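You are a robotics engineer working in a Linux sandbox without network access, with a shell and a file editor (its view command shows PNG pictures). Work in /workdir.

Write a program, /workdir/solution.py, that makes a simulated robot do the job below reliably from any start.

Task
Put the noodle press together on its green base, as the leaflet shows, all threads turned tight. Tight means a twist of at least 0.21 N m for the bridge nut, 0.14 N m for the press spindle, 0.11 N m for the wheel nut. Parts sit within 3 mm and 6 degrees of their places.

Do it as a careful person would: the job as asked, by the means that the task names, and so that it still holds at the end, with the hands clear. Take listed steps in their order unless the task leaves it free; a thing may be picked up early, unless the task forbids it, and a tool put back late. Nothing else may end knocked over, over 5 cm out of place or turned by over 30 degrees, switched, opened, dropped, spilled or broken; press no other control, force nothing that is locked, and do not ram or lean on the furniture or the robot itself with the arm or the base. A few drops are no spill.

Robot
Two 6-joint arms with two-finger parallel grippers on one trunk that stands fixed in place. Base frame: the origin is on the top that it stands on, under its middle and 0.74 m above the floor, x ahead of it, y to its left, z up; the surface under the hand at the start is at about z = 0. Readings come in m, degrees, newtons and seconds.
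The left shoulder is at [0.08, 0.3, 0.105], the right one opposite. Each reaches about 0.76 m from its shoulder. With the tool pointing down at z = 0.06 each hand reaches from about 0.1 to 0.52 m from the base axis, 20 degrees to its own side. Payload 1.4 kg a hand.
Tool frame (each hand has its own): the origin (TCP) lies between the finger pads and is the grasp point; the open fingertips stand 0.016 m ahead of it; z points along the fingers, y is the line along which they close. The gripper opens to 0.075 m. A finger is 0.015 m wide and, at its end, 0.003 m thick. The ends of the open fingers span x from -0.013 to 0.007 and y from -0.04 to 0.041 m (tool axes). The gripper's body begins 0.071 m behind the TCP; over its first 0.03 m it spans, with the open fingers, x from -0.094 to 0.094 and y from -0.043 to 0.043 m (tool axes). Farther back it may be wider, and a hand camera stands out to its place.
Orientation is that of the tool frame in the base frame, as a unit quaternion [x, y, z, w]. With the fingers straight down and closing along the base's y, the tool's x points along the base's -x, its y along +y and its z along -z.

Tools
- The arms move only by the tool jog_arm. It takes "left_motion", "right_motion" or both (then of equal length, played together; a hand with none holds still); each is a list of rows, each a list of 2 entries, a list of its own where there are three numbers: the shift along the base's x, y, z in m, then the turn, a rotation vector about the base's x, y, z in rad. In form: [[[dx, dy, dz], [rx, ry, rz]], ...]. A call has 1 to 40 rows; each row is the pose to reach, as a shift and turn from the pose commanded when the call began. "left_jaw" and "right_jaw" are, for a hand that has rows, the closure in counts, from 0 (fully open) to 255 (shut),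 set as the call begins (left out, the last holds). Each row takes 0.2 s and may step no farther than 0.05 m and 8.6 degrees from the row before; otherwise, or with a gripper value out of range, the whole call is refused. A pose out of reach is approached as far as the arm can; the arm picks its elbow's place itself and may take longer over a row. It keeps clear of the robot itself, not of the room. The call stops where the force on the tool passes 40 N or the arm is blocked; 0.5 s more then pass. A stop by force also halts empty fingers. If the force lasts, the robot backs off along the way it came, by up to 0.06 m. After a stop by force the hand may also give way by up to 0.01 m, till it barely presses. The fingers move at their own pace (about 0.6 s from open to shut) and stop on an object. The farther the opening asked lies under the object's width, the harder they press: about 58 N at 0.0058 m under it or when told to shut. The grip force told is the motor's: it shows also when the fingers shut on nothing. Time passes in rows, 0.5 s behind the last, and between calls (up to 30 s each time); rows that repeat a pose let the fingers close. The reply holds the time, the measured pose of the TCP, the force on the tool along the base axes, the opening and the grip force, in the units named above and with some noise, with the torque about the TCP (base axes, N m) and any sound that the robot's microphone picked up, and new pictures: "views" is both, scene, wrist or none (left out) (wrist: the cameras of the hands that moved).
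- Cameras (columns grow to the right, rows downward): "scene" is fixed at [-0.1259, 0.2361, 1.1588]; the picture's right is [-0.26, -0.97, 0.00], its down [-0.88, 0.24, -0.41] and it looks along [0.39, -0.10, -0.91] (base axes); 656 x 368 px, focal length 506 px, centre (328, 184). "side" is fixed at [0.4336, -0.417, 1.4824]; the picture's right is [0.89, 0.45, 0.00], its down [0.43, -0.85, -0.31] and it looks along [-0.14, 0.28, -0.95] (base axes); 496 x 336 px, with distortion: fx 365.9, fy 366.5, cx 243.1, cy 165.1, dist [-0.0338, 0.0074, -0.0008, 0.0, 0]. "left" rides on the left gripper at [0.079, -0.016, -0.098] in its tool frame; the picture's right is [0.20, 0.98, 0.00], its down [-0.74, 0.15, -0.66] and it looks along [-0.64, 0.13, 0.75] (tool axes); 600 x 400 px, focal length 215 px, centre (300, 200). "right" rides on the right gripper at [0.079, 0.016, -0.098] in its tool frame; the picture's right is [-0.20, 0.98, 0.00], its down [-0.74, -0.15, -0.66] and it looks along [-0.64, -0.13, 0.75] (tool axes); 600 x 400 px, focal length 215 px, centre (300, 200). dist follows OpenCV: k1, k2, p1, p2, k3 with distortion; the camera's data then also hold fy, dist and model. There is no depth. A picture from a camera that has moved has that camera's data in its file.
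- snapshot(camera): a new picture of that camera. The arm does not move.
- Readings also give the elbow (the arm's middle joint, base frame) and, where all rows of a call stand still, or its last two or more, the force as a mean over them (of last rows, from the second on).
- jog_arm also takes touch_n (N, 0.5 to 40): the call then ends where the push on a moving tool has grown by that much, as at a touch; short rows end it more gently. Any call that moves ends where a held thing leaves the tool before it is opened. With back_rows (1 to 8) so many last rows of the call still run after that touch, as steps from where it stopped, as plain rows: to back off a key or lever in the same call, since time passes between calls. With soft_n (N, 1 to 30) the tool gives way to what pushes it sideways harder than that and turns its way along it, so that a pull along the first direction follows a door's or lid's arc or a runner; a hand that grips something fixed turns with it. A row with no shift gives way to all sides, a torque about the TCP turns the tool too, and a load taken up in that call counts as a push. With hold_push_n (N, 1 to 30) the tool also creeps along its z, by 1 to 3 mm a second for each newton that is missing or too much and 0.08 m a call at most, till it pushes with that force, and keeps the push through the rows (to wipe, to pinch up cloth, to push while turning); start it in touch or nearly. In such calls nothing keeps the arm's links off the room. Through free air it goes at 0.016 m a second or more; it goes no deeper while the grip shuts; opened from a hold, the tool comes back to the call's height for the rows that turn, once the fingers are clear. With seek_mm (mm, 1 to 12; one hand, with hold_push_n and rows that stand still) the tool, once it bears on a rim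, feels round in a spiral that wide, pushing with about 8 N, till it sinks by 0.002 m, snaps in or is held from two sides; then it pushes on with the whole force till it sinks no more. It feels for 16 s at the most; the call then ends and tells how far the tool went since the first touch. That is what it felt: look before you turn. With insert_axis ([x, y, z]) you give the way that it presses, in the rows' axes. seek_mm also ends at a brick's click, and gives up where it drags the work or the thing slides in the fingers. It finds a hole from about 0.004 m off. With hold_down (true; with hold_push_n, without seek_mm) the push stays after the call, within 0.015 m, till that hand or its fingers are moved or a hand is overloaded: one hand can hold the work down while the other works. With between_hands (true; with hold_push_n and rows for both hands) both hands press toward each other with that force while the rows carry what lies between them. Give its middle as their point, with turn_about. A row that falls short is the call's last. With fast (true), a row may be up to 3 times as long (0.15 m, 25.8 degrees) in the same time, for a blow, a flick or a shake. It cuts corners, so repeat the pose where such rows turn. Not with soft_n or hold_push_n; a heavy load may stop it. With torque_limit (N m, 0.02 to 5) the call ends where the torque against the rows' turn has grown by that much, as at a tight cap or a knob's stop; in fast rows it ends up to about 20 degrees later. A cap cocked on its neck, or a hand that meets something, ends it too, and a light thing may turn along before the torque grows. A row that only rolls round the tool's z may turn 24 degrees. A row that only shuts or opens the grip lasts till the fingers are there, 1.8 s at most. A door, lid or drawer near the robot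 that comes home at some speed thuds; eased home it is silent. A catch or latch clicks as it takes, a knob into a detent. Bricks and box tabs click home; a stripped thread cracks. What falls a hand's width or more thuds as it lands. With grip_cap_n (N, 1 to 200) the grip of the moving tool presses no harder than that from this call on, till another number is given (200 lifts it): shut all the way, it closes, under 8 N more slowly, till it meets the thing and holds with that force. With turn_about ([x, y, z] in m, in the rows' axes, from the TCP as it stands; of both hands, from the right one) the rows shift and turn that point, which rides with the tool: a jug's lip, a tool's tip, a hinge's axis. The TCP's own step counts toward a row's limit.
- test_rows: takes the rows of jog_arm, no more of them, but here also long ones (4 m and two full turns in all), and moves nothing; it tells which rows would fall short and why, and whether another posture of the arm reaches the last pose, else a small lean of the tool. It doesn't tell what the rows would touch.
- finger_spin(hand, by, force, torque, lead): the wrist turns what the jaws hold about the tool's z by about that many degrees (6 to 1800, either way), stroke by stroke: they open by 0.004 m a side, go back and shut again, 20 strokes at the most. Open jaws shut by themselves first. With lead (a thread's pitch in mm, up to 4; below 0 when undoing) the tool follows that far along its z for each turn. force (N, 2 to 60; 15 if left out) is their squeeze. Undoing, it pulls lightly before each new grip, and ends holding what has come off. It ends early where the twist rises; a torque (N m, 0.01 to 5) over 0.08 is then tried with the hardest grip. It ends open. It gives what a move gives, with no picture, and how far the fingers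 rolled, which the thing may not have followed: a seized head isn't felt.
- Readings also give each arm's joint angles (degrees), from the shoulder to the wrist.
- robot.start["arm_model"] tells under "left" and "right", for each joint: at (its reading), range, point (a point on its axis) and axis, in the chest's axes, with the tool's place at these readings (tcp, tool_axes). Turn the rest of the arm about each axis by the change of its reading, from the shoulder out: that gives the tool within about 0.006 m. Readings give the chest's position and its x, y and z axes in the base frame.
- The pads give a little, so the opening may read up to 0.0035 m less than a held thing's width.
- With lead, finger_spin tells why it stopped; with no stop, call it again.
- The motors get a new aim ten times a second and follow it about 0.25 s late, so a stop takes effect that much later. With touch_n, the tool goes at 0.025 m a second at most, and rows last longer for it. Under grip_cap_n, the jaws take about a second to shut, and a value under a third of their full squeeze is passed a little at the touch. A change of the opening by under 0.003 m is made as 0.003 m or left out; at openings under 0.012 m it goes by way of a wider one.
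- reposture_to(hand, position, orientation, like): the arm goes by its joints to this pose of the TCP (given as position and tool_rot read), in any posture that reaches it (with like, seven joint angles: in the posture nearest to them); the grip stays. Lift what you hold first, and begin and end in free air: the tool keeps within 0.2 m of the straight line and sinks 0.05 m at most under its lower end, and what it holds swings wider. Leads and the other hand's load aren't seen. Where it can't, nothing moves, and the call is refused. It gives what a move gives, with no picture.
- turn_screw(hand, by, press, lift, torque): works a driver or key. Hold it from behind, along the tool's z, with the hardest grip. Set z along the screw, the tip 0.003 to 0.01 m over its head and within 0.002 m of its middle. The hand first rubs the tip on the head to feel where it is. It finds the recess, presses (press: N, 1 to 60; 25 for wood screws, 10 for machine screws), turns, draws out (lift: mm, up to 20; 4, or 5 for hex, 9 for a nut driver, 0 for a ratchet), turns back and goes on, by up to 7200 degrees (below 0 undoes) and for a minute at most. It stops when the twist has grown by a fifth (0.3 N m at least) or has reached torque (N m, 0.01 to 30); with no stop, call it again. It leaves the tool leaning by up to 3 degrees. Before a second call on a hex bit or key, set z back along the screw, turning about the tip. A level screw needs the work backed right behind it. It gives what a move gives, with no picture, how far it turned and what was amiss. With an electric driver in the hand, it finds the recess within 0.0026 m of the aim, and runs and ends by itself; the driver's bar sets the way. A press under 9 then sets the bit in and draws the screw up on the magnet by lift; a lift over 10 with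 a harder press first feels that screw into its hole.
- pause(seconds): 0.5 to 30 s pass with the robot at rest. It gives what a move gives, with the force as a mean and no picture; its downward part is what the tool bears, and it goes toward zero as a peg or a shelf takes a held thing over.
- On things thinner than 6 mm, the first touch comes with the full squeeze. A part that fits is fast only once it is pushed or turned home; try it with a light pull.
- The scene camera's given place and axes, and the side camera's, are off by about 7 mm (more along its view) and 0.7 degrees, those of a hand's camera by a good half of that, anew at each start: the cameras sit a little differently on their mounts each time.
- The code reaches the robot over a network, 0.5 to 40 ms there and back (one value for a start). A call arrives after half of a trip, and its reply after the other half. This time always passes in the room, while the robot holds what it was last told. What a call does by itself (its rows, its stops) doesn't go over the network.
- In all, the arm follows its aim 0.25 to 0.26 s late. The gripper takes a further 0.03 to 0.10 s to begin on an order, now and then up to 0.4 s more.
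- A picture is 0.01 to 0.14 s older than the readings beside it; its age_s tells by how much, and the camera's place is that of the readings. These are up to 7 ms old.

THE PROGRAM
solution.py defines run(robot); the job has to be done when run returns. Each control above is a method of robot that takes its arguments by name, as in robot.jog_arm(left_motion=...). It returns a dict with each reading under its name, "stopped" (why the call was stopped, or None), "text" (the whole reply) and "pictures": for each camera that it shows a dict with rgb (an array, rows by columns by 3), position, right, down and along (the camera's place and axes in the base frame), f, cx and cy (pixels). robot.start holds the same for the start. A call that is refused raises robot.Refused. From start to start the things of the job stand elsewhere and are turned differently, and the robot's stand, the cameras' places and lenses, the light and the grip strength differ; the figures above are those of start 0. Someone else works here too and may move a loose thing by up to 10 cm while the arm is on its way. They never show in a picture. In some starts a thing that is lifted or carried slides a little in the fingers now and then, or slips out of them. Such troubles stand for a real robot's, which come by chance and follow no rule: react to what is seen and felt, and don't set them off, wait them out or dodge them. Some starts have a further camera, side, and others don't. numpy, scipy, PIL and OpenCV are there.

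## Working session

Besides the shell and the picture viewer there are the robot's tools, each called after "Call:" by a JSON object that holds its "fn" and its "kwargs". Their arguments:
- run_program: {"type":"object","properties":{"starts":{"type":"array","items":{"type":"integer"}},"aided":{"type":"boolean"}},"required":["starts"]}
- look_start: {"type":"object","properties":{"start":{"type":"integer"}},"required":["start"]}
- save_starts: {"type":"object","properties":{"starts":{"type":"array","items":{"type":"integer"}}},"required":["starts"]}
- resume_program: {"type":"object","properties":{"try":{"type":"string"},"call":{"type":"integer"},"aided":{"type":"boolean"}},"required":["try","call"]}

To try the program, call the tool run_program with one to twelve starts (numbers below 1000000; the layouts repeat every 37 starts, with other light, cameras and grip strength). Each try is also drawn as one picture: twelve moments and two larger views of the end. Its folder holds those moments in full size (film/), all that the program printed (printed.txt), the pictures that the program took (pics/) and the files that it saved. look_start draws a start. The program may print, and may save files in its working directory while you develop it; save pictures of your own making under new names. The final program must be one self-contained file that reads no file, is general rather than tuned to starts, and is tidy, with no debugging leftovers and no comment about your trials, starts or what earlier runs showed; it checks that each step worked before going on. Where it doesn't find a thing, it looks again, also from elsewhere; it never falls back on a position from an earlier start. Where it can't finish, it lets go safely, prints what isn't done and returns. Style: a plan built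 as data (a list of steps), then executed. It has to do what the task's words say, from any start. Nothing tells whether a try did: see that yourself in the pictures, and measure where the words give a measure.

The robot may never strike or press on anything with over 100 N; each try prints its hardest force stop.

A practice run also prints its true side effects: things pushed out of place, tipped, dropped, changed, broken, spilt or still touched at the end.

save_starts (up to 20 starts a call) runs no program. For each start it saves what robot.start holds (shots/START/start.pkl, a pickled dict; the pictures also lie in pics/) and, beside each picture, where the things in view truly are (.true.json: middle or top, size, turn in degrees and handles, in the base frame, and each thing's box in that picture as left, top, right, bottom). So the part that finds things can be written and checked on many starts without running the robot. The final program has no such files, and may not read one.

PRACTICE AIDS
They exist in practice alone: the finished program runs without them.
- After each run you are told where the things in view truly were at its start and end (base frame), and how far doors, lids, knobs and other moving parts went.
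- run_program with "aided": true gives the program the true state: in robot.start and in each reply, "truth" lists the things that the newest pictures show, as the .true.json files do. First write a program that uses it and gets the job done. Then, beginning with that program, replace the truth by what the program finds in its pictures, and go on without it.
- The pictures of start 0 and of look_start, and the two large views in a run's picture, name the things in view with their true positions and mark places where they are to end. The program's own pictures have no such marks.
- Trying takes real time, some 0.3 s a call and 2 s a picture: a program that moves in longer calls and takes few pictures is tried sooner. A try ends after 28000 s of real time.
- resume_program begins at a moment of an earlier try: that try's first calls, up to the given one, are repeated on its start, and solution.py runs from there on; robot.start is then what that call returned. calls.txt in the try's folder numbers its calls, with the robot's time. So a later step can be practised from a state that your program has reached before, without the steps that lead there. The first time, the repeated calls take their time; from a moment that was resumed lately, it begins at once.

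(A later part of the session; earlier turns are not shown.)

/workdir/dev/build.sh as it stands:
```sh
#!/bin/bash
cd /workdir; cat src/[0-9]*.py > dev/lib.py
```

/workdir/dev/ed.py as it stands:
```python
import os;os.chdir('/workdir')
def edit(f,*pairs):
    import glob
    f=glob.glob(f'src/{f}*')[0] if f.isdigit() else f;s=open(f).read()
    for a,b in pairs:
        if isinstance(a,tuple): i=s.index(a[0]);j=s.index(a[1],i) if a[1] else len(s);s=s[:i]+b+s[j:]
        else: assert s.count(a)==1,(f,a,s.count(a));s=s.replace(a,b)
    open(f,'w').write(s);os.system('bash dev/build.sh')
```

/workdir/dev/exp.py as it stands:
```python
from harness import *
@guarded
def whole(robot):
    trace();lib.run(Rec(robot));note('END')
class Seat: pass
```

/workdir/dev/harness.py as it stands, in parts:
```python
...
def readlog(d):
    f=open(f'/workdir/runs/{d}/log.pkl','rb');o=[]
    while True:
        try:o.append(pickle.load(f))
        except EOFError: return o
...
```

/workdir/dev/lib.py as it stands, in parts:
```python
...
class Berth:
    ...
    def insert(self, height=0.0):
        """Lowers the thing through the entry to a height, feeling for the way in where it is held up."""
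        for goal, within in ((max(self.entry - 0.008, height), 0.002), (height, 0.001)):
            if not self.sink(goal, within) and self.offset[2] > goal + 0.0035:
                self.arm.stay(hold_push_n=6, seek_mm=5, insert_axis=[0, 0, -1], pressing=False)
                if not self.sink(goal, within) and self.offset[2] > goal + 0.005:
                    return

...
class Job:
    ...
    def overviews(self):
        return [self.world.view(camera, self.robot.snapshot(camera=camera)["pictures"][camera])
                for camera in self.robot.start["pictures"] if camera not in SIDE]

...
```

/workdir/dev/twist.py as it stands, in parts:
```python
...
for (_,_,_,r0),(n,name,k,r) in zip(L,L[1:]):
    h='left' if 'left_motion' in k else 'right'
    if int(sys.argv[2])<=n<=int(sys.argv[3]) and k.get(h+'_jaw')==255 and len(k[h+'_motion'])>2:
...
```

```bash
cd /workdir; python - <<'E'
import sys; sys.path.insert(0,'dev')
from ed import edit
edit('70',('207, 177, 9, 0.14','207, 176, 9.5, 0.14'),('248, 226, 8.5','247, 225, 9'),('248, 238, 5, 0.11','247, 237, 5.5, 0.11'))
E
cat > solution.py <<'E'
import sys; sys.path.insert(0,'/workdir/dev')
from exp import *
run = whole
E
cp solution.py dev/devsol.py; cat src/30_vision.py
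```

```text
# ---------------------------------------------------------------- pictures

def camera_mount(hand):
    side = SIDE[hand]
    axes = np.array([[0.203 * side, 0.9792, 0.0005], [-0.738, 0.153 * side, -0.657], [-0.6434, 0.133 * side, 0.754]])
    return make_pose([0.0787, -0.0162 * side, -0.0977], Rotation.from_matrix(axes.T).as_matrix())


def sample(image, pixels, mode=cv2.INTER_LINEAR):
    """Values of an image at an array (n x m x 2) of picture coordinates."""
    pixels = (pixels - 0.5).astype(np.float32)
    return cv2.remap(image, pixels[..., 0], pixels[..., 1], mode, borderMode=cv2.BORDER_REPLICATE)


SHINY = {"steel", "rim"}


def likeness(colour, rgb):
    """How much (0 to 1) colours look like a material; the table is about (1, 1, 1)."""
    red, green, blue = rgb[..., 0], rgb[..., 1], rgb[..., 2]
    warmth, verdure = (red - blue) / (red + 0.1), (green - red) / (green + 0.1)
    if colour == "green":
        return ramp(verdure, 0.14, 0.26) * ramp((green - blue) / (green + 0.1), 0.0, 0.08)
    if colour == "dark":
        return ramp(np.maximum(red, green), 0.62, 0.42) * ramp(warmth, 0.35, 0.2) * ramp(verdure, 0.24, 0.14)
    hue = (green - blue) / np.maximum(red - blue, 0.02)
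    if colour == "red":
        return ramp(warmth, 0.25, 0.42) * ramp(hue, 0.3, 0.18)
    if colour == "wood":
        return ramp(warmth, 0.2, 0.34) * ramp(hue, 0.2, 0.32) * ramp(hue, 0.68, 0.56)
    return ramp(warmth, 0.25, 0.45) * ramp(hue, 0.46, 0.6)


class View:
    """One picture, with what the arms read when it was taken."""

    def __init__(self, camera, picture, stances):
        self.camera, self.stances = camera, stances
        self.raw = np.asarray(picture["rgb"])
        self.focal = np.array([picture["f"], picture.get("fy", picture["f"])])
        self.centre = np.array([picture["cx"], picture["cy"]])
        self.bulge = picture["dist"][:2] if "dist" in picture else (0.0, 0.0)
        self.size = np.array(self.raw.shape[1::-1])
        self.rgb = self.open = None

    def develop(self, white):
        self.rgb = self.raw.astype(np.float32) / np.float32(white)

    def project(self, points):
        """Picture coordinates of points in the camera's frame."""
        flat = np.clip(points[..., :2] / np.maximum(points[..., 2:], 0.005), -20, 20)
        square = np.minimum((flat * flat).sum(-1, keepdims=True), 1.5)
        return flat * (1 + square * (self.bulge[0] + square * self.bulge[1])) * self.focal + self.centre

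    def rays(self, pixels):
        flat = (pixels - self.centre) / self.focal
        square = (flat * flat).sum(-1, keepdims=True)
        flat = flat / (1 + square * (self.bulge[0] + square * self.bulge[1]))
        return unit(np.concatenate([flat, np.ones_like(square)], -1))

    def mask_gripper(self, mount):
        """Notes which pixels show the room, not the camera's own gripper."""
        hidden = np.zeros(self.raw.shape[:2], np.uint8)
        if mount is not None:
            for slide, corners in GRIPPER_BLOCKS:
                points = on_gripper(self.camera, corners, slide, self.stances[self.camera].opening)
                pixels = self.project(carry(inverse(mount), points))
                cv2.fillConvexPoly(hidden, cv2.convexHull(pixels.astype(np.int32)), 1)
        hidden[[0, -1]] = hidden[:, [0, -1]] = 1
        self.open = cv2.distanceTransform(1 - hidden, cv2.DIST_L2, 3)

    def is_open(self, pixels, margin=3.0):
        column, row = np.moveaxis(np.clip(pixels, 0, self.size - 1).astype(int), -1, 0)
        return self.open[row, column] > margin

    def edge_scores(self, pixels, normals, colours, reach, scale=0.0):
        """Along each normal: the offsets, how well an outline fits at each, and the contrast."""
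        offsets = np.arange(-reach - 3, reach + 3.1, 0.5)
        line = pixels[:, None] + normals[:, None] * offsets[:, None]
        aside = normals[:, None, ::-1] * [0.8, -0.8]
        rgb = (sample(self.rgb, line - aside) + sample(self.rgb, line) + sample(self.rgb, line + aside)) / 3
        contrast = 2 * length(gaussian_filter1d(rgb, 1.2, axis=1, order=1))[:, 6:-6]
        score = contrast / (contrast + 0.1)
        for colour in set(colours) - {"steel"}:
            rows = colours == colour
            if colour == "gripper":
                grey = rgb[rows].mean(-1)
                score[rows] *= grey[:, 9:-3] > grey[:, 3:-9]
            elif colour == "rim":
                half = int(np.clip(2.5 + 2.5 * MM * scale, 3, 6))
                grey = gaussian_filter1d(rgb[rows].mean(-1), half / 4, axis=1)
                rises = [grey - np.roll(grey, by, 1) for by in (half, -half)]
                ridge = np.maximum(0.2 * sum(rises) + 0.6 * np.minimum(*rises), 0)
                contrast[rows] = (ridge + 0.2 * np.abs(rises[0] - rises[1]))[:, 6:-6]
                score[rows] = contrast[rows] / (contrast[rows] + 0.05)
            else:
                like = likeness(colour, rgb[rows])
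                score[rows] *= (0.55 + 0.45 * np.maximum(like[:, 3:-9], like[:, 1:-11])) * (1 - 0.8 * like[:, 11:-1])
        return offsets[6:-6], score, contrast


# ---------------------------------------------------------------- what is believed, and how surely

class Belief:
    """A joint Gaussian over named blocks of unknowns."""

    def __init__(self):
        self.index, self.mean, self.cov = {}, np.zeros(0), np.zeros((0, 0))

    def __getitem__(self, key):
        return self.mean[self.index[key]]

    def put(self, key, spread, slope=None):
        """(Re)starts a block at zero: slope times the present errors, plus noise of its own."""
        noise = np.diag(np.square(spread)) if np.ndim(spread) == 1 else spread
        count = len(self.mean)
        slope = np.zeros((len(noise), count)) if slope is None else slope
        shared = slope @ self.cov
        self.cov = np.block([[self.cov, shared.T], [shared, shared @ slope.T + noise]])
        self.mean = np.r_[self.mean, np.zeros(len(noise))]
        self.index[key] = np.arange(count, len(self.mean))
        self.drop()

    def observe(self, slope, miss, spread):
        """Takes in that some quantities, which now exceed their measured values by miss, move by this slope."""
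        shared = slope @ self.cov
        gain = np.linalg.solve(shared @ slope.T + np.diag(np.square(spread * np.ones(len(miss)))), shared).T
        self.mean, self.cov = self.mean - gain @ miss, self.cov - gain @ shared

    def copy(self):
        twin = Belief()
        twin.index, twin.mean, twin.cov = dict(self.index), self.mean.copy(), self.cov.copy()
        return twin

    def drop(self, *keys):
        for key in keys:
            self.index.pop(key, None)
        kept = np.sort(np.concatenate(list(self.index.values())))
        self.mean, self.cov = self.mean[kept], self.cov[np.ix_(kept, kept)]
        self.index = {key: np.searchsorted(kept, rows) for key, rows in self.index.items()}


@dataclass(eq=False)
class Stance:
    """One resting posture of an arm."""
    hand: str
    q: np.ndarray
    opening: float


@dataclass(eq=False)
class Thing:
    """A thing whose pose is its anchor, in the base frame or its holder's, plus a believed error."""
    kind: str
    anchor: np.ndarray
    holder: str = None
    fitted: bool = False
    lost: bool = False


Outline = namedtuple("Outline", "points pixels normals colours pieces facing")
Match = namedtuple("Match", "view thing points normals targets weights detail")

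# An arm's errors: joint offsets, skew of the tool, skew of the whole arm, sag per metre of lever.
ARM_SPREAD = np.r_[np.array([0.4, 0.7, 0.3, 3.2, 1.9, 3.4]) * DEG, spread_of(0.6, 0.15), spread_of(3, 0.7),
                   np.array([0.7, 0.7, 2, 2]) * DEG]
MOUNT_SPREAD = np.r_[2.7 * MM, 2.7 * MM, 4.7 * MM, np.full(3, 0.25 * DEG)]
STANCE_SPREAD = np.full(6, 0.08 * DEG)


def levers(links):
    """The levers on which the gripper's weight acts at the four middle joints."""
    body = carry(links[-1], np.array([[-0.03, 0, -0.1]]))[..., 0, :]
    return np.stack([np.cross(body - links[i][..., :3, 3], links[i][..., :3, JOINT_AXES[i]])[..., 2]
                     for i in range(1, 5)], -1)


def working_pose(hand):
    return shift(0.4, 0.3 * SIDE[hand], 0.1) @ turn(1, np.pi)


def arm_doubt(hand):
    """Covariance of an arm's errors; they nearly cancel in the tool's position at its working pose."""
    pose = working_pose(hand)
    mix = np.eye(len(ARM_SPREAD))
    moves = np.linalg.solve(twists(np.eye(3), pose[:3, 3]), joint_twists(link_poses(hand, solve_joints(hand, pose))))
    mix[12:15, :6] = -moves[:3]
    return mix * ARM_SPREAD**2 @ mix.T


def arm_skews(hand, error):
    pivot = shift(*working_pose(hand)[:3, 3])
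    return nudged(pivot, error[..., 12:18]) @ inverse(pivot), nudged(np.eye(4), error[..., 6:12])


def joint_errors(hand, q, error):
    return error[..., :6] + (error[..., 18:] * levers(link_poses(hand, q))) @ np.eye(6)[1:5]


def true_links(hand, q, error):
    """True poses of the links and the tool, given the joints' readings and the arm's errors."""
    whole, tool = arm_skews(hand, error)
    links = [whole @ link for link in link_poses(hand, q + joint_errors(hand, q, error))]
    return links[:6] + [links[6] @ tool]


def true_joints(hand, pose, error):
    """The joints' readings at which the tool truly has the pose."""
    whole, tool = arm_skews(hand, error)
    q = solve_joints(hand, inverse(whole) @ pose @ inverse(tool))
    return q - joint_errors(hand, q - error[:6], error)


class World:
    """The things, the arms' errors and the cameras' mounts, all estimated together from outlines."""

    def __init__(self):
        self.belief, self.things, self.stances = Belief(), [], {}
        self.mounts = {hand: camera_mount(hand) for hand in SIDE}
        self.white, self.kept = {}, []
        for hand in SIDE:
            self.belief.put(("arm", hand), arm_doubt(hand))
            self.belief.put(("mount", hand), MOUNT_SPREAD)
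            self.add("foot plate", shift(*arm_root(hand)[:2]), spread_of(1, 1))
        self.add("mast foot", np.eye(4), spread_of(1, 1))

    def note(self, reply):
        """Takes in the arms' readings.  Earlier stances are forgotten unless a kept view needs them."""
        for hand in SIDE:
            new, old = Stance(hand, read_joints(hand, reply), reply[hand + "_gripper_width"]), self.stances.get(hand)
            slope, kept = np.zeros((6, len(self.belief.mean))), 0.0
            if old:
                kept = 0.98 * np.exp(-length(new.q - old.q) / 0.5)
                slope[:, self.belief.index[old]] = kept * np.eye(6)
            error = slope @ self.belief.mean
            self.belief.put(new, STANCE_SPREAD * np.sqrt(1 - kept**2), slope)
            self.belief.mean[self.belief.index[new]] = error
            self.stances = {**self.stances, hand: new}
        needed = {stance for owner in [self, *self.kept] for stance in owner.stances.values()}
        self.belief.drop(*[key for key in self.belief.index if isinstance(key, Stance) and key not in needed])

    def add(self, kind, pose, spread):
        thing = Thing(kind, pose)
        self.things.append(thing)
        self.belief.put(thing, spread)
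        return thing

    def put(self, thing, pose, spread, on=None):
        """Starts afresh with the thing's pose; it shares the errors of a thing that it rests on."""
        thing.anchor = pose
        self.belief.put(thing, spread, on and np.linalg.solve(twists(np.eye(3), pose[:3, 3]), self.thing_at(on)[1]))

    def lose(self, thing):
        """The thing's pose only tells from now on where it was last."""
        self.hand_over(thing, None, spread_of(1, 1))
        thing.lost, thing.fitted = True, False

    @property
    def present(self):
        return [thing for thing in self.things if not thing.lost]

    def the(self, kind):
        return next(thing for thing in self.things if thing.kind == kind)

    def hand_over(self, thing, holder, spread):
        """From now on the thing rides with this hand, or stands still."""
        (pose, slope), (frame, frame_slope) = self.thing_at(thing), self.frame_at(self.stances.get(holder))
        thing.anchor, thing.holder = inverse(frame) @ pose, holder
        self.belief.put(thing, spread, np.linalg.solve(twists(frame[:3, :3], pose[:3, 3]), slope - frame_slope))

    def pinch(self, thing, points):
        """Takes in that these points of a held thing lie midway between the pads."""
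        pose, slope = self.local(thing), np.zeros((len(points), len(self.belief.mean)))
        placed, across = carry(pose, points), np.tile([0.0, 1, 0], (len(points), 1))
        slope[:, self.belief.index[thing]] = np.c_[across, np.cross(placed - pose[:3, 3], across)]
        self.belief.observe(slope, placed[:, 1], 0.3 * MM)

    def loosen(self, thing, spread, pivot=None):
        """Allows for a small unseen motion of the thing, about its origin or a pivot (in its parent's frame)."""
        mix = twists(np.eye(3), np.zeros(3) if pivot is None else pivot - self.local(thing)[:3, 3])
        self.belief.cov[np.ix_(self.belief.index[thing], self.belief.index[thing])] += mix * spread**2 @ mix.T

    # Each of the next methods gives a pose and how it moves with the unknowns (6 x n).

    def arm_at(self, hand, q):
        """Where the tool truly is when the joints read q."""
        error, columns = self.belief["arm", hand], self.belief.index["arm", hand]
        links = true_links(hand, q, error)
        pose, axes = links[-1], joint_twists(links)
        slope = np.zeros((6, len(self.belief.mean)))
        slope[:, columns] = np.c_[axes, twists(pose[:3, :3], pose[:3, 3]),
                                  twists(np.eye(3), working_pose(hand)[:3, 3] + error[12:15]), axes[:, 1:5] * levers(links)]
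        return pose, slope

    def tool_at(self, stance):
        pose, slope = self.arm_at(stance.hand, stance.q + self.belief[stance])
        slope[:, self.belief.index[stance]] = slope[:, self.belief.index["arm", stance.hand][:6]]
        return pose, slope

    def camera_at(self, view):
        pose, slope = self.frame_at(view.stances.get(view.camera))
        pose = pose @ self.mount(view.camera)
        slope[:, self.belief.index["mount", view.camera]] = twists(pose[:3, :3], pose[:3, 3])
        return pose, slope

    def thing_at(self, thing, stances=None):
        frame, slope = self.frame_at((stances or self.stances).get(thing.holder))
        pose = frame @ self.local(thing)
        slope[:, self.belief.index[thing]] = twists(frame[:3, :3], pose[:3, 3])
        return pose, slope

    def frame_at(self, stance):
        return self.tool_at(stance) if stance else (np.eye(4), np.zeros((6, len(self.belief.mean))))

    def mount(self, camera):
        return self.mounts[camera] @ nudged(np.eye(4), self.belief["mount", camera])

    def local(self, thing):
        return nudged(thing.anchor, self.belief[thing])

    def pose(self, thing):
        return self.thing_at(thing)[0] if thing.holder else self.local(thing)

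    def tool(self, hand):
        return self.tool_at(self.stances[hand])[0]

    def view(self, camera, picture):
        """Prepares a picture: its colours are scaled so that the table is white."""
        if camera not in self.mounts:
            axes = np.array([picture["right"], picture["down"], picture["along"]]).T
            self.mounts[camera] = make_pose(picture["position"], Rotation.from_matrix(axes).as_matrix())
            self.belief.put(("mount", camera), 1.8 * MOUNT_SPREAD)
        view = View(camera, picture, self.stances)
        view.mask_gripper(self.mount(camera) if camera in SIDE else None)
        pose = self.camera_at(view)[0]
        pixels = np.mgrid[4:view.size[0]:8, 4:view.size[1]:8].reshape(2, -1).T
        rays = view.rays(pixels) @ pose[:3, :3].T
        spots = pose[:3, 3] - rays * pose[2, 3] / np.minimum(rays[:, 2:], -1e-3)
        rgb = cv2.blur(view.raw, (3, 3))[pixels[:, 1], pixels[:, 0]].astype(float)
        plain = (rgb.min(1) > 0.72 * rgb.max(1)) & (rgb[:, 1] < 1.12 * rgb[:, 0]) & (rgb.max(1) < 248) & (rgb.min(1) > 60)
        table = rgb[plain & view.is_open(pixels, 12) & (length(spots[:, :2] - [0.33, 0]) < 0.6)]
        if len(table) > 100 or camera not in self.white:
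            self.white[camera] = np.median(table if len(table) else rgb, 0)
        view.develop(self.white[camera])
        return view

    def outlines(self, view, things):
        """For each thing the part of its outline that the view should show."""
        camera = self.camera_at(view)[0]
        eye, seen = camera[:3, 3], inverse(camera)
        poses = {thing: self.thing_at(thing, view.stances)[0] for thing in dict.fromkeys([*self.present, *things])}
        eyes = {thing: carry(inverse(pose), eye[None])[0] for thing, pose in poses.items()}
        ways = np.array([middle_of(thing.kind, pose) - eye for thing, pose in poses.items()])
        spans = np.array([bounding_ball(thing.kind)[1] for thing in poses]) / length(ways)
        spans = np.where(spans < 1, np.arcsin(np.minimum(spans, 1)), np.pi)
        crossing = dict(zip(poses, np.arccos(np.clip(unit(ways) @ unit(ways).T, -1, 1)) < spans + spans[:, None]))
        robot, outlines = self.robot_balls(view), {}
        for thing in [thing for thing in things if colour_of(thing.kind)]:
            pieces = SHAPES[thing.kind]
            pixel = max(length(eyes[thing] - 2 * bounding_ball(thing.kind)[0]), 0.05) / view.focal[0]
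            contours = [piece_contour(piece, eyes[thing], 3 * pixel) for piece in pieces]
            points, facing = (np.vstack(values) for values in zip(*contours))
            which = np.repeat(np.arange(len(pieces)), [len(contour[0]) for contour in contours])
            colours = np.array([piece.colour for piece in pieces])[which]
            placed = carry(poses[thing], points)
            beside = placed + facing @ poses[thing][:3, :3].T * 1.5 * length(placed - eye)[:, None] / view.focal[0]
            pixels = view.project(carry(seen, placed))
            shown = (carry(seen, placed)[:, 2] > 0.02) & view.is_open(pixels) & ~balls_hide(robot, eye, placed)
            for other in compress(poses, crossing[thing] & shown.any()):
                local = carry(inverse(poses[other]), beside)
                for piece in SHAPES[other.kind]:
                    alike = (colours == piece.colour) & (piece.colour not in SHINY)
                    if other is not thing or piece.colour != "rim":
                        shown &= piece_entry(piece, eyes[other], local) >= np.where(alike, np.inf, 1)
            if shown.sum() >= 5:
                along = view.project(carry(seen, placed + 1e-4 * unit(np.cross(beside - placed, placed - eye)))) - pixels
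                normals = unit(along)[:, ::-1] * [-1, 1]
                outlines[thing] = Outline(*(values[shown] for values in (points, pixels, normals, colours, which, facing)))
        return outlines

    def robot_balls(self, view):
        balls = [MAST_BALLS[:3]]
        for hand, stance in view.stances.items():
            balls += [foot_balls(hand), arm_balls(link_poses(hand, stance.q))]
            if hand != view.camera:
                balls.append(place_balls(self.tool_at(stance)[0], hand_balls(hand, stance.opening)))
        return np.vstack(balls)

    def pixel_slopes(self, view, camera, points, normals):
        """How far points (base frame) move along picture normals for a motion against the camera."""
        seen = carry(inverse(camera), points)
        depth, scaled = np.maximum(seen[:, 2:], 0.005), normals * view.focal
        pull = np.c_[scaled / depth, -(scaled * seen[:, :2]).sum(1, keepdims=True) / depth**2] @ camera[:3, :3].T
        return view.project(seen), np.c_[pull, np.cross(points, pull)]

    def match(self, view, thing, outline):
        """Finds the outline in the picture: first as a whole, then point by point."""
        points, pixels, normals, colours, pieces, detail = outline
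        (camera, camera_slope), (pose, slope) = self.camera_at(view), self.thing_at(thing, view.stances)
        placed, relative = carry(pose, points), (slope - camera_slope) @ self.belief.cov @ (slope - camera_slope).T
        moves = self.pixel_slopes(view, camera, np.tile(placed.mean(0), (2, 1)), np.eye(2))[1]
        doubt = moves @ relative @ moves.T + np.eye(2) * 0.7**2
        reach = int(np.clip(3 * np.sqrt(np.linalg.eigvalsh(doubt)[1]), 2, 30))
        apart = self.pixel_slopes(view, camera, placed, normals)[1] - normals @ moves
        scale = view.focal[0] / carry(inverse(camera), placed)[:, 2]
        slack = np.hypot(0.9, np.where(colours == "rim", 1.2, 0.3) * MM * scale)
        width = np.minimum(np.hypot(1.5 * slack, 1.5 * np.sqrt((apart @ relative * apart).sum(1).clip(0))), 6)
        offsets, score, contrast = view.edge_scores(pixels, normals, colours, reach + int(2 * width.max()), np.median(scale))
        shifts = np.mgrid[-reach:reach + 1, -reach:reach + 1].reshape(2, -1).T
        shifts = shifts[length(shifts) <= reach]
        columns = np.rint(2 * (shifts @ normals.T - offsets[0])).astype(int)
        total = maximum_filter1d(score, 1 + 2 * int(np.median(width) - 1), 1)[np.arange(len(score)), columns].mean(1)
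        best = shifts[np.argmax(total - 0.012 * (shifts @ np.linalg.inv(doubt) * shifts).sum(1))]
        found, weights = nearest_edges(offsets, score, contrast, normals @ best, width[:, None])
        return Match(view, thing, points, normals / slack[:, None], ((pixels * normals).sum(1) + found) / slack, weights,
                     (pieces, detail))

    def misfit(self, match, camera=None):
        """A match's distances (px) from the believed outline, and their slopes."""
        camera, camera_slope = camera or self.camera_at(match.view)
        pose, slope = (self.thing_at(match.thing, match.view.stances) if match.thing
                       else self.tool_at(match.view.stances[match.view.camera]))
        pixels, pull = self.pixel_slopes(match.view, camera, carry(pose, match.points), match.normals)
        return (pixels * match.normals).sum(1) - match.targets, pull, slope - camera_slope

    def adjust(self, prior, matches, softness):
        """Sets the belief to the prior (mean, information) improved by the matches."""
        for width in (3 * softness, 1.5 * softness, softness):
            information, push = prior[1].copy(), prior[1] @ (self.belief.mean - prior[0])
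            cameras = {view: self.camera_at(view) for view in {match.view for match in matches}}
            for match in matches:
                miss, pull, slope = self.misfit(match, cameras[match.view])
                weights = match.weights / (1 + (miss / width) ** 2) ** 2 / 0.35**2
                # A whole outline may be seen a little shifted or swollen.
                terms = np.c_[pull, miss, match.normals, np.ones(len(miss))]
                sums = terms.T @ (terms * weights[:, None])
                sums = sums[:7, :7] - sums[:7, 7:] @ np.linalg.solve(sums[7:, 7:] + np.eye(3) / 0.15**2, sums[7:, :7])
                used = np.flatnonzero(np.abs(slope).sum(0))
                information[np.ix_(used, used)] += slope[:, used].T @ sums[:6, :6] @ slope[:, used]
                push += slope.T @ sums[:6, 6]
            factor = cho_factor(information)
            self.belief.mean = self.belief.mean - cho_solve(factor, push)
        self.belief.cov = cho_solve(factor, np.eye(len(push)))

    def prior(self):
        return self.belief.mean.copy(), cho_solve(cho_factor(self.belief.cov), np.eye(len(self.belief.mean)))

    def support(self, match):
        """How well (0 to 1) an outline was found where it is now believed to be."""
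        return float(((np.abs(self.misfit(match)[0]) < 1.0) * np.sqrt(match.weights)).mean())

    def supports(self, matches):
        """For each thing that showed well enough to tell, its support over all views."""
        sums = {}
        for match in matches:
            sums[match.thing] = sums.get(match.thing, 0) + min(len(match.points), 40) * np.array([self.support(match), 1])
        return {thing: found / count for thing, (found, count) in sums.items() if count >= 12}

    def fit(self, views, things=None, prior=None, rounds=3):
        """Improves the belief by the outlines in the views; returns the matches."""
        prior = prior or self.prior()
        for left in range(rounds)[::-1]:
            matches = [self.match(view, thing, outline)
                       for view in views for thing, outline in self.outlines(view, things or self.present).items()]
            good = [match for match in matches if (np.sqrt(match.weights).mean() if left else self.support(match)) > 0.35]
            self.adjust(prior, good, 1.0 + 1.0 * left)
        return matches

    def try_poses(self, views, thing, poses, spread, to_beat):
        """Puts the thing at the pose (in its parent's frame) that fits the views best, if one beats that support.

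        Of poses that fit about equally well it takes the first.
        """
        before, best = self.belief, (to_beat, self.belief, thing.anchor)
        for pose in poses:
            self.belief = before.copy()
            self.put(thing, pose, spread)
            support = self.supports(self.fit(views, [thing])).get(thing, 0)
            if support > best[0]:
                best = support + 0.03, self.belief, pose
        _, self.belief, thing.anchor = best
        return self.belief is not before

    def fit_mount(self, views):
        """Finds how a hand's camera sits on its gripper from the gripper's outline."""
        hand, prior = views[0].camera, self.prior()
        points, tangents = gripper_contour(hand, views[0].stances[hand].opening)

        def outline():
            seen = inverse(self.mount(hand))
            pixels = views[0].project(carry(seen, points))
            return pixels, unit(views[0].project(carry(seen, points + 1e-4 * tangents)) - pixels)[:, ::-1] * [-1, 1]

        trials = np.mgrid[-10:10.1:1, -10:10.1:1, -16:16.1:1.6].reshape(3, -1).T * MM
        pixels = views[0].project(carry(inverse(self.mounts[hand]), points) - trials[:, None])
        shade = cv2.GaussianBlur(np.mean([np.log(view.rgb.mean(2) + 0.1) for view in views], 0), (0, 0), 2)
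        rise = (sample(np.dstack(np.gradient(shade)[::-1]), pixels) * outline()[1]).sum(2)
        self.belief.mean[self.belief.index["mount", hand][:3]] = trials[np.clip(rise, -0.02, 0.06).mean(1).argmax()]
        for reach in (4, 3, 2):
            pixels, normals = outline()
            scores = [view.edge_scores(pixels, normals, np.full(len(points), "gripper"), reach) for view in views]
            offsets, score, contrast = (np.mean(values, 0) for values in zip(*scores))
            found, weights = nearest_edges(offsets, score, contrast, np.zeros(len(points)), reach)
            self.adjust(prior, [Match(views[0], None, points, normals, (pixels * normals).sum(1) + found, weights, None)],
                        reach / 3)
        for view in views:
            view.mask_gripper(self.mount(hand))


def balls_hide(balls, eye, points):
    centres = balls[:, :3] - eye
    along = unit(points - eye) @ centres.T
    return ((along > 0) & (along < length(points - eye)[:, None])
            & (length(centres) ** 2 - along**2 < balls[:, 3] ** 2)).any(1)


def nearest_edges(offsets, score, contrast, expected, width):
    """For each row the best edge near the expected offset, and its weight (0: none)."""
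    peak = np.zeros(score.shape, bool)
    peak[:, 1:-1] = (contrast[:, 1:-1] > contrast[:, :-2]) & (contrast[:, 1:-1] >= contrast[:, 2:])
    merit = score * peak * np.exp(-0.5 * ((offsets - expected[:, None]) / width) ** 2)
    rows, best = np.arange(len(score)), np.clip(merit.argmax(1), 1, len(offsets) - 2)
    before, at, after = (contrast[rows, best + i] for i in (-1, 0, 1))
    fine = np.clip(0.25 * (before - after) / np.minimum(before - 2 * at + after, -1e-9), -0.5, 0.5)
    return offsets[best] + fine, np.where(merit[rows, best] > 0.15, ramp(score[rows, best], 0.25, 0.7), 0)
```

Call:
{"fn": "run_program", "kwargs": {"starts": [0,2,4,5], "aided": true}}

```text
start 0: the program ran to its end; ended at 2795 s after 1327 calls; force stops 0; side effects: none; picture: runs/018_start0/film.png
truly, at the start (base frame, m): drip pan middle [0.304, 0.275, 0.009], turned 25.0 degrees; noodle sieve middle [0.206, 0.447, 0.013], turned -155.0 degrees; barrel yoke middle [0.443, 0.292, 0.008], turned -87.0 degrees; noodle die middle [0.074, -0.165, 0.007], turned -35.0 degrees; dough barrel middle [0.33, -0.222, 0.03], turned 107.0 degrees; wooden plunger middle [0.403, -0.358, 0.04], turned -112.0 degrees; thrust pad middle [0.479, 0.019, 0.009], turned -75.0 degrees; press bridge middle [0.562, 0.441, 0.012], turned 86.0 degrees; short pillar middle [0.238, 0.049, 0.028], turned 26.0 degrees; tall pillar middle [0.404, -0.146, 0.05], turned -67.0 degrees; short pillar middle [0.192, 0.15, 0.028], turned -34.0 degrees; tall pillar middle [0.488, -0.184, 0.05], turned -98.0 degrees; hand wheel middle [0.453, 0.463, 0.006], turned -85.0 degrees; bridge nut middle [0.562, -0.225, 0.01], turned 114.0 degrees; bridge nut middle [0.302, -0.34, 0.01], turned -99.0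 degrees; press spindle middle [0.614, -0.33, 0.013], turned -3.0 degrees
truly, at the end (base frame, m): drip pan middle [0.361, 0.051, 0.027], turned -25.0 degrees; noodle sieve middle [0.361, 0.051, 0.034], turned 135.0 degrees; barrel yoke middle [0.361, 0.051, 0.081], turned -90.0 degrees; noodle die middle [0.361, 0.052, 0.09], turned 55.0 degrees; dough barrel middle [0.361, 0.051, 0.116], turned 155.0 degrees; wooden plunger middle [0.361, 0.051, 0.126], turned -78.0 degrees; thrust pad middle [0.361, 0.05, 0.167], turned -35.0 degrees; press bridge middle [0.36, 0.049, 0.195], turned 90.0 degrees; short pillar middle [0.361, 0.132, 0.045], turned 16.0 degrees; tall pillar middle [0.36, 0.132, 0.133], turned -57.0 degrees; short pillar middle [0.36, -0.031, 0.045], turned -65.0 degrees; tall pillar middle [0.36, -0.032, 0.133], turned -68.0 degrees; hand wheel middle [0.359, 0.049, 0.231], turned -121.0 degrees; bridge nut middle [0.36, 0.132, 0.207], turned -153.0 degrees; bridge nut middle [0.36, -0.032, 0.207], turned -18.0 degrees; press spindle middle [0.36, 0.049, 0.211], turned -123.0 degrees

start 2: the program ran to its end; ended at 2232 s after 900 calls; force stops 0; side effects: none; picture: runs/018_start2/film.png
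truly, at the start (base frame, m): drip pan middle [0.142, 0.469, 0.009], turned -127.0 degrees; noodle sieve middle [0.545, 0.664, 0.013], turned 168.0 degrees; barrel yoke middle [0.395, 0.49, 0.008], turned -61.0 degrees; noodle die middle [0.11, 0.167, 0.007], turned 7.0 degrees; dough barrel middle [0.098, 0.005, 0.03], turned 176.0 degrees; wooden plunger middle [0.464, -0.179, 0.04], turned -6.0 degrees; thrust pad middle [0.426, 0.004, 0.009], turned -48.0 degrees; press bridge middle [0.577, 0.487, 0.012], turned -61.0 degrees; short pillar middle [0.255, 0.373, 0.028], turned -107.0 degrees; tall pillar middle [0.375, 0.075, 0.05], turned -127.0 degrees; short pillar middle [0.192, 0.201, 0.028], turned -6.0 degrees; tall pillar middle [0.379, -0.006, 0.05], turned -91.0 degrees; hand wheel middle [0.339, 0.701, 0.006], turned 0.0 degrees; bridge nut middle [0.473, 0.219, 0.01], turned 73.0 degrees; bridge nut middle [0.428, -0.306, 0.01], turned 56.0 degrees; press spindle middle [0.478, 0.121, 0.013], turned 72.0 degrees
truly, at the end (base frame, m): drip pan middle [0.359, 0.249, 0.027], turned -137.0 degrees; noodle sieve middle [0.359, 0.249, 0.034], turned 106.0 degrees; barrel yoke middle [0.359, 0.251, 0.081], turned -90.0 degrees; noodle die middle [0.36, 0.251, 0.09], turned 45.0 degrees; dough barrel middle [0.361, 0.251, 0.116], turned -15.0 degrees; wooden plunger middle [0.362, 0.251, 0.126], turned 33.0 degrees; thrust pad middle [0.362, 0.251, 0.167], turned 45.0 degrees; press bridge middle [0.36, 0.249, 0.195], turned -91.0 degrees; short pillar middle [0.361, 0.332, 0.045], turned -157.0 degrees; tall pillar middle [0.361, 0.332, 0.133], turned -107.0 degrees; short pillar middle [0.36, 0.169, 0.045], turned -35.0 degrees; tall pillar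 middle [0.359, 0.168, 0.133], turned -69.0 degrees; hand wheel middle [0.36, 0.249, 0.231], turned -46.0 degrees; bridge nut middle [0.36, 0.332, 0.207], turned 57.0 degrees; bridge nut middle [0.36, 0.168, 0.207], turned 163.0 degrees; press spindle middle [0.36, 0.249, 0.212], turned -158.0 degrees

start 4: the program ran to its end; ended at 2205 s after 919 calls; force stops 0; side effects: none; picture: runs/018_start4/film.png
truly, at the start (base frame, m): drip pan middle [0.179, -0.045, 0.009], turned -95.0 degrees; noodle sieve middle [0.154, 0.465, 0.013], turned -11.0 degrees; barrel yoke middle [0.395, 0.247, 0.008], turned -17.0 degrees; noodle die middle [0.201, 0.091, 0.007], turned -37.0 degrees; dough barrel middle [0.326, -0.196, 0.03], turned 130.0 degrees; wooden plunger middle [0.249, -0.386, 0.04], turned 163.0 degrees; thrust pad middle [0.236, -0.202, 0.009], turned 137.0 degrees; press bridge middle [0.253, 0.35, 0.012], turned 173.0 degrees; short pillar middle [0.503, -0.171, 0.028], turned 101.0 degrees; tall pillar middle [0.403, -0.092, 0.05], turned -94.0 degrees; short pillar middle [0.413, -0.465, 0.028], turned -79.0 degrees; tall pillar middle [0.49, -0.101, 0.05], turned -122.0 degrees; hand wheel middle [0.48, 0.408, 0.006], turned 100.0 degrees; bridge nut middle [0.304, -0.111, 0.01], turned 82.0 degrees; bridge nut middle [0.54, -0.402, 0.01], turned -176.0 degrees; press spindle middle [0.153, -0.173, 0.013], turned 173.0 degrees
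truly, at the end (base frame, m): drip pan middle [0.361, 0.049, 0.027], turned -86.0 degrees; noodle sieve middle [0.362, 0.05, 0.034], turned 165.0 degrees; barrel yoke middle [0.36, 0.05, 0.081], turned -90.0 degrees; noodle die middle [0.361, 0.05, 0.09], turned 24.0 degrees; dough barrel middle [0.36, 0.051, 0.116], turned 179.0 degrees; wooden plunger middle [0.361, 0.051, 0.126], turned -100.0 degrees; thrust pad middle [0.36, 0.05, 0.167], turned -170.0 degrees; press bridge middle [0.36, 0.049, 0.195], turned 89.0 degrees; short pillar middle [0.36, 0.133, 0.045], turned 121.0 degrees; tall pillar middle [0.36, 0.133, 0.133], turned -85.0 degrees; short pillar middle [0.36, -0.032, 0.045], turned 2.0 degrees; tall pillar middle [0.359, -0.032, 0.133], turned -113.0 degrees; hand wheel middle [0.36, 0.049, 0.231], turned 64.0 degrees; bridge nut middle [0.36, 0.132, 0.207], turned 137.0 degrees; bridge nut middle [0.36, -0.032, 0.207], turned -83.0 degrees; press spindle middle [0.36, 0.049, 0.212], turned -67.0 degrees

start 5: the program ran to its end; ended at 1421 s after 722 calls; force stops 0; side effects: none; picture: runs/018_start5/film.png
truly, at the start (base frame, m): drip pan middle [0.182, 0.074, 0.009], turned 171.0 degrees; noodle sieve middle [0.216, 0.27, 0.013], turned 26.0 degrees; barrel yoke middle [0.383, 0.203, 0.008], turned -109.0 degrees; noodle die middle [0.358, -0.222, 0.007], turned 88.0 degrees; dough barrel middle [0.151, -0.554, 0.03], turned -56.0 degrees; wooden plunger middle [0.247, -0.438, 0.04], turned -41.0 degrees; thrust pad middle [0.449, -0.551, 0.009], turned 163.0 degrees; press bridge middle [0.522, 0.256, 0.012], turned -114.0 degrees; short pillar middle [0.275, -0.53, 0.028], turned 81.0 degrees; tall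 pillar middle [0.506, -0.193, 0.05], turned -102.0 degrees; short pillar middle [0.214, -0.277, 0.028], turned -107.0 degrees; tall pillar middle [0.353, -0.34, 0.05], turned -104.0 degrees; hand wheel middle [0.391, 0.467, 0.006], turned 1.0 degrees; bridge nut middle [0.539, -0.465, 0.01], turned 21.0 degrees; bridge nut middle [0.496, -0.271, 0.01], turned -26.0 degrees; press spindle middle [0.17, -0.061, 0.013], turned -163.0 degrees
truly, at the end (base frame, m): drip pan middle [0.353, -0.022, 0.027], turned 138.0 degrees; noodle sieve middle [0.354, -0.023, 0.034], turned 51.0 degrees; barrel yoke middle [0.353, -0.022, 0.081], turned -83.0 degrees; noodle die middle [0.353, -0.021, 0.09], turned 85.0 degrees; dough barrel middle [0.353, -0.02, 0.116], turned 35.0 degrees; wooden plunger middle [0.353, -0.02, 0.126], turned 63.0 degrees; thrust pad middle [0.353, -0.02, 0.167], turned -111.0 degrees; press bridge middle [0.376, -0.015, 0.186], turned -67.0 degrees; short pillar middle [0.362, -0.103, 0.046], turned 147.0 degrees; tall pillar middle [0.344, 0.06, 0.133], turned -73.0 degrees; short pillar middle [0.343, 0.059, 0.046], turned -70.0 degrees; tall pillar middle [0.363, -0.103, 0.133], turned -62.0 degrees; hand wheel middle [0.391, 0.467, 0.006], turned 1.0 degrees; bridge nut middle [0.539, -0.465, 0.01], turned 21.0 degrees; bridge nut middle [0.496, -0.271, 0.01], turned -26.0 degrees; press spindle middle [0.17, -0.061, 0.013], turned -163.0 degrees
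```

```bash
cd /workdir; for s in 0 2 4 5; do echo "== $s"; grep -E "TROUBLE|TIGHT|OTHERS|FIND|FOUND|END|Error|!!" runs/018_start$s/notes.txt | grep -v "torque grew" | cut -c1-200; done
```

```text
== 0
TROUBLE noodle die: it isn't where it was
196 FIND
200 FOUND [ 0.13  -0.142  0.   ] 1.0 [([0.13, -0.141, 0.007], 0, [0.0, 0.014])]
363 !! stopped in row 8 (right hand): the held thing left the tool; the commanded pose is now the measured one
TROUBLE tall pillar: it slipped out of the fingers
363 FIND
365 FOUND [ 0.485 -0.187  0.   ] 1.0 [([0.36, 0.132, 0.133], 0, [0.083, 0.183]), ([0.483, -0.187, 0.05], 0, [0.0, 0.1])]
478 !! left hand out of reach, approached as far as the arm can: row 3 (row 3: joint 4 at its end (1 is at the shoulder); short by 0.009 m and 0.0 degrees)
830 TIGHT 3068 [ 1.9  0.4 -0. ] -17 [1.6, -0.9, 1.2] 0.26 27.0 58.4
957 TIGHT 2164 [1.  3.  2.6] -17 [-1.2, -0.9, -0.7] 0.25 27.0 58.2
1163 TIGHT 2056 [-0.5  1.   4.5] -19 [1.3, -0.5, 0.4] 0.19 24.8 27.2
1320 TIGHT 2150 [0.5 0.3 0.9] -18 [0.3, 0.1, 0.9] 0.23 22.9 35.6
END
== 2
165 look l sup 0.93 base 0.88 [-0.6  0.8 -0.1  0.  -0.3 -0.1]  OTHERS [('press spindle', [-11.7, 22.5])]
208 look lr sup 0.70 base 0.80 [-0.5  0.8  0.7 -2.4  0.3 -0.4]  OTHERS [('press spindle', [16.1, -21.3])]
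404 look l sup 0.99 base 0.66 [ 0.4 -0.1  0.2  0.5 -0.2  0. ]  OTHERS [('press spindle', [-19.0, -76.9])]
425 !! left hand out of reach, approached as far as the arm can: row 4 (row 4: joint 4 at its end (1 is at the shoulder); short by 0.007 m and 0.0 degrees)
500 TIGHT 2132 [2.4 2.1 1.9] -18 [1.4, -1.0, -0.5] 0.32 27.0 58.1
554 !! left hand out of reach, approached as far as the arm can: row 4 (row 4: joint 4 at its end (1 is at the shoulder); short by 0.007 m and 0.0 degrees)
622 TIGHT 2120 [2.4 0.5 1.2] -18 [0.3, -1.0, 0.5] 0.25 26.4 57.9
TROUBLE press spindle: it isn't where it was
740 TIGHT 2125 [3.1 1.4 5.2] -19 [-0.5, -1.0, 0.9] 0.2 24.8 32.7
892 TIGHT 2165 [3.3 0.8 1.8] -18 [1.2, -0.8, 0.9] 0.21 22.4 58.0
END
== 4
TROUBLE thrust pad: it isn't where it was
429 !! left hand out of reach, approached as far as the arm can: row 4 (row 4: joint 4 at its end (1 is at the shoulder); short by 0.007 m and 0.0 degrees)
545 TIGHT 2253 [2.8 0.2 1.6] -18 [1.0, -1.4, 1.7] 0.22 27.0 50.9
655 TIGHT 2095 [-0.1  1.2  0.3] -18 [-1.3, 0.0, 1.0] 0.28 27.0 51.3
759 TIGHT 2056 [ 2.9 -0.5  4.8] -18 [0.4, -2.2, 1.2] 0.25 25.1 31.8
912 TIGHT 2131 [ 2.  -0.7  0.6] -18 [0.7, -1.4, 0.7] 0.23 22.8 41.2
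END
== 5
393 !! the left tool went since the first touch: [-0.0026, 0.0018, -0.0041]
TROUBLE press bridge: it doesn't go in
401 !! left hand out of reach, approached as far as the arm can: row 8 (row 8: joint 4 at its end (1 is at the shoulder); short by 0.005 m and 2.0 degrees) | stopped in row 8 (left hand): the held thi
TROUBLE press bridge: it slipped out of the fingers
401 FIND
TROUBLE press bridge: it is nowhere to be seen
442 FIND
TROUBLE press bridge: it is nowhere to be seen
482 FIND
TROUBLE press bridge: it is nowhere to be seen
522 FIND
TROUBLE press bridge: it is nowhere to be seen
562 FIND
TROUBLE press bridge: it is nowhere to be seen
602 FIND
TROUBLE press bridge: it is nowhere to be seen
642 FIND
TROUBLE press bridge: it is nowhere to be seen
682 FIND
TROUBLE press bridge: it is nowhere to be seen
TROUBLE Stopped: the press bridge could not be fitted.  Not done: press bridge, bridge nut, bridge nut, press spindle, hand wheel, wheel nut.
END
```

View /workdir/runs/018_start0/film.png

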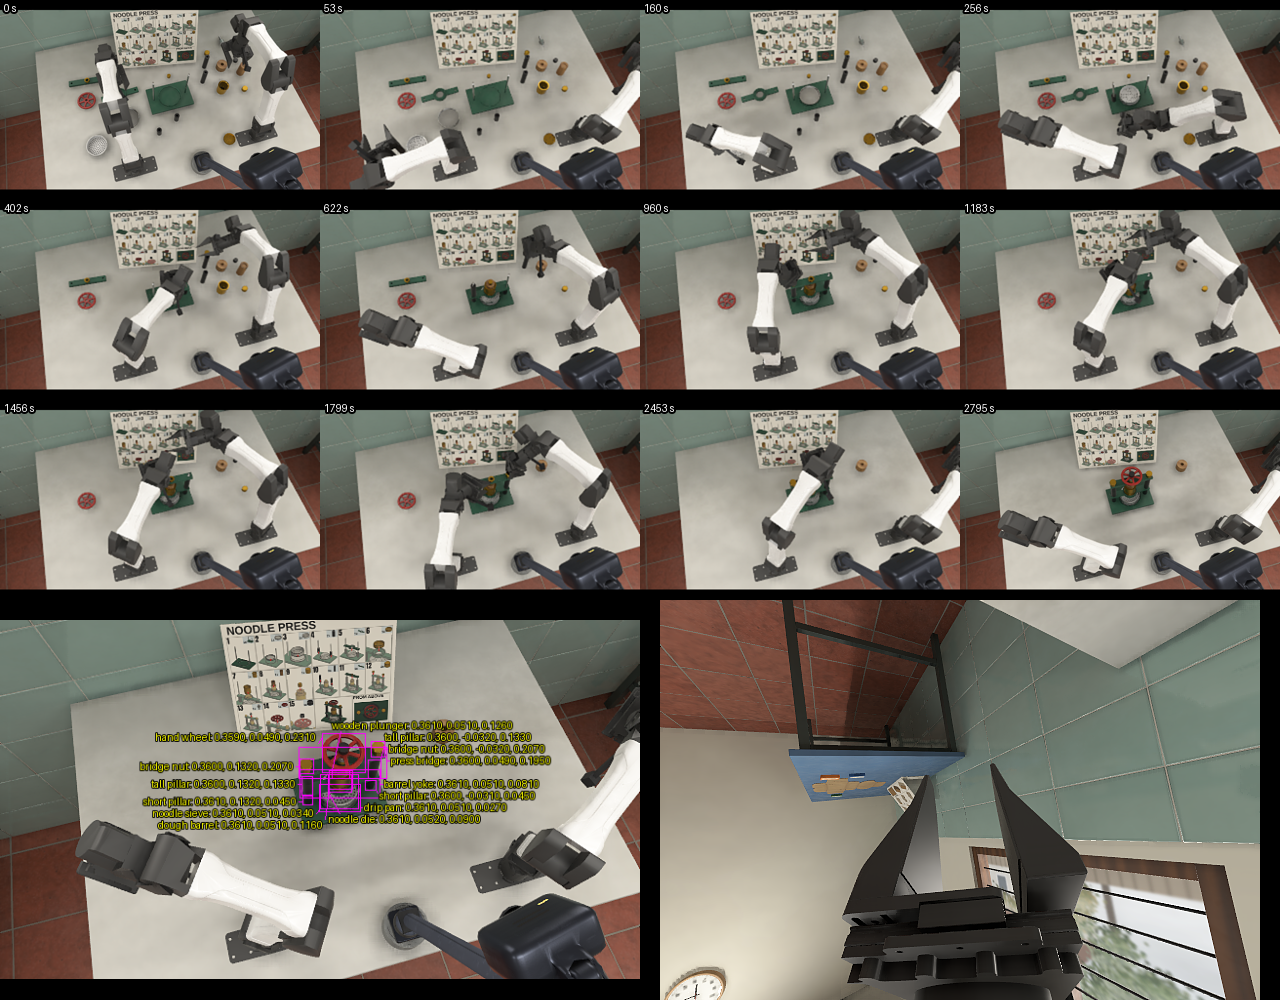

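```bash
cd /workdir; export OMP_NUM_THREADS=1; cat > dev/wall.py <<'E'
import sys; sys.path.insert(0,'/workdir/dev')
from harness import *
for d in sys.argv[1:]:
    L=readlog(d.replace('.','_start'))
    t0=L[0][3]['wall'][0];t1=sum(L[-1][3]['wall'])
    inside=sum(r['wall'][1] for _,_,_,r in L)
    pics=[r['wall'][1] for _,n,k,r in L if k.get('views') or n=='snapshot']
    rows=sum(len(k.get('left_motion',k.get('right_motion',[]))) for _,n,k,r in L if n=='jog_arm')
    print(d,time.strftime('%H:%M',time.gmtime(t0)),time.strftime('%H:%M',time.gmtime(t1)),'total %.0f inside %.0f pics %.0f (%d) rows %d simtime %.0f calls %d'%(t1-t0,inside,sum(pics),len(pics),rows,L[-1][3]['time'],len(L)))
E
python dev/wall.py 018.0 018.2 018.4 018.5; sed -n '/STEP 11/,/442 FIND/p' runs/018_start5/notes.txt | cut -c1-260
```

```text
018.0 13:47 15:09 total 4911 inside 4742 pics 184 (170) rows 8335 simtime 2795 calls 1327
018.2 13:47 14:49 total 3684 inside 3535 pics 158 (148) rows 6965 simtime 2232 calls 900
018.4 13:47 14:51 total 3807 inside 3667 pics 156 (142) rows 6700 simtime 2205 calls 919
STEP 11 press bridge
368 choose left 40 
372 look l sup 0.84 base 0.48 [ 1.2  1.3 -0.2  0.   0.  -0.1] 
374 look l sup 0.72 base 0.43 [ 0.  -0.5 -0.1  0.  -0.  -0. ] 
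380 look l sup 0.64 base 0.55 [-0.1  0.6  0.1 -0.8 -1.2  1.1] 
380 STATE picked 25.6 t=684
383 look lr sup 0.66 base 0.81 [ 0.4 -0.3 -0.6  0.1  0.8 -0.7] 
385 look lr sup 0.66 base 0.83 [ 0.1 -0.2 -0.3  0.2  0.2 -0.1] 
393 !! the left tool went since the first touch: [-0.0026, 0.0018, -0.0041]
394 inserted [-2.6 -0.5 14.9] 2 [-3.6, 4.1, 11.0] 0.29 25.3 51.8
395 look lr sup 0.67 base 0.77 [ 0.3 -0.4 -0.8  2.3 -0.2  2. ] 
TROUBLE press bridge: it doesn't go in
400 look lr sup 0.67 base 0.07 [ -4.1   0.4   7.5   1.7 -19.7   4. ] ALT
401 !! left hand out of reach, approached as far as the arm can: row 8 (row 8: joint 4 at its end (1 is at the shoulder); short by 0.005 m and 2.0 degrees) | stopped in row 8 (left hand): the held thing left
TROUBLE press bridge: it slipped out of the fingers
401 FIND
401 STATE find t=744
404 look r sup -1.00 base 0.06 [-0. -0. -0. -0.  0. -0.] 
407 look l sup -1.00 base 0.10 [0. 0. 0. 0. 0. 0.] 
TROUBLE press bridge: it is nowhere to be seen
442 FINDTraceback (most recent call last):
  File "/workdir/dev/wall.py", line 9, in <module>
    print(d,time.strftime('%H:%M',time.gmtime(t0)),time.strftime('%H:%M',time.gmtime(t1)),'total %.0f inside %.0f pics %.0f (%d) rows %d simtime %.0f calls %d'%(t1-t0,inside,sum(pics),len(pics),rows,L[-1][3]['time'],len(L)))
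                                                                                                                                                                                                       ~~~~~~~~^^^^^^^^
KeyError: 'time'
```

```bash
cd /workdir; cat dev/lk.py dev/zoom.py dev/calls.py
```

```text
# lk.py scale cols run:n ...   replays looks and draws them; crop option via env C=x0,y0,x1,y1
import sys; sys.path.insert(0,'/workdir/dev')
from harness import *
from tv import draw,grid
def replay(d,n):
    j,V=loadviews(f'/workdir/runs/{d}/look{int(n.rstrip("+")):04d}.pkl');w=j.world;v=V[n.count('+')]
    j.study(V);return w,v,[w.match(v,t,o) for t,o in w.outlines(v,w.things).items()]
def items(args):
    for a in args:
        if ':' in a: d,a=a.split(':');d=d.replace('.','_start')
        yield d,a
if __name__=='__main__':
    ims=[];sc=float(sys.argv[1]);C=[int(float(x)*sc) for x in os.environ.get('C','0,0,600,400').split(',')]
    for d,n in items(sys.argv[3:]):
        w,v,ms=replay(d,n)
        if os.environ.get('RAW'): w.things=[];ms=[]
        im=np.ascontiguousarray(draw(w,v,ms,sc,False)[C[1]:C[3],C[0]:C[2]]);cv2.putText(im,d[9:]+':'+n,(4,14),0,.5,(0,255,255));ims.append(im)
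    cv2.imwrite('/workdir/v/a.png',grid(ims,int(sys.argv[2])))
# zoom.py size cols kind run:n ...  crops round a thing; kind may be changed by =kind ; env RAW
from lk import *
ims=[];S=int(sys.argv[1])
for a in sys.argv[3:]:
    if a[0]=='=': kind,*at=a[1:].split('@');continue
    if ':' in a: d,a=a.split(':');d=d.replace('.','_start')
    w,v,ms=replay(d,a);C=inverse(w.camera_at(v)[0])
    t=min([t for t in w.things if kind in t.kind],key=lambda t:length((C@w.pose(t))[:3,3]))
    P=np.vstack([piece_corners(p) for p in SHAPES[t.kind]])
    if at: x,y,z,r=np.array(at[0].split(','),float)*MM;P=np.array([x,y,z])+r*np.r_[np.eye(3),-np.eye(3)]
    p=v.size-v.project(carry(C@w.pose(t),P));mid=(p.min(0)+p.max(0))/2;k=min(S/np.ptp(p,axis=0).max()/1.15,8)
    if os.environ.get('RAW'): w.things=[];ms=[]
    im=draw(w,v,ms,k,False);im=cv2.warpAffine(im,np.array([[1,0,round(S/2-k*mid[0])],[0,1.,round(S/2-k*mid[1])]]),(S,S));cv2.putText(im,a,(4,14),0,.5,(0,255,255));ims.append(im)
cv2.imwrite('/workdir/v/a.png',grid(ims,int(sys.argv[2])))
# calls.py run.start a b
import sys; sys.path.insert(0,'/workdir/dev')
from harness import *
L=readlog(sys.argv[1].replace('.','_start'));t=0
for n,name,k,r in L:
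    if 'time' not in r: continue
    if int(sys.argv[2])<=n<=int(sys.argv[3]) and (len(sys.argv)<5 or n%int(sys.argv[4])==int(sys.argv[2])%int(sys.argv[4])):
        h='left' if 'left_motion' in k else 'right';m=np.array(k.get(h+'_motion',[[[0]*3]*2]))
        print(n,h[0],len(m),round(r['time']-t,1),six(m[-1].ravel())[[0,1,2,5]],mm(r[h+'_position']),'F',r[h+'_force'],'Tz',r[h+'_torque'][2],mm(r[h+'_gripper_width']),r[h+'_finger_force'],*[f'{a[-5:]}={v if not isinstance(v,float) else round(v,2)}' for a,v in k.items() if 'motion' not in a],'' if r.get('views') or 'views' in k else extra(r)[:80])
    t=r['time']
```

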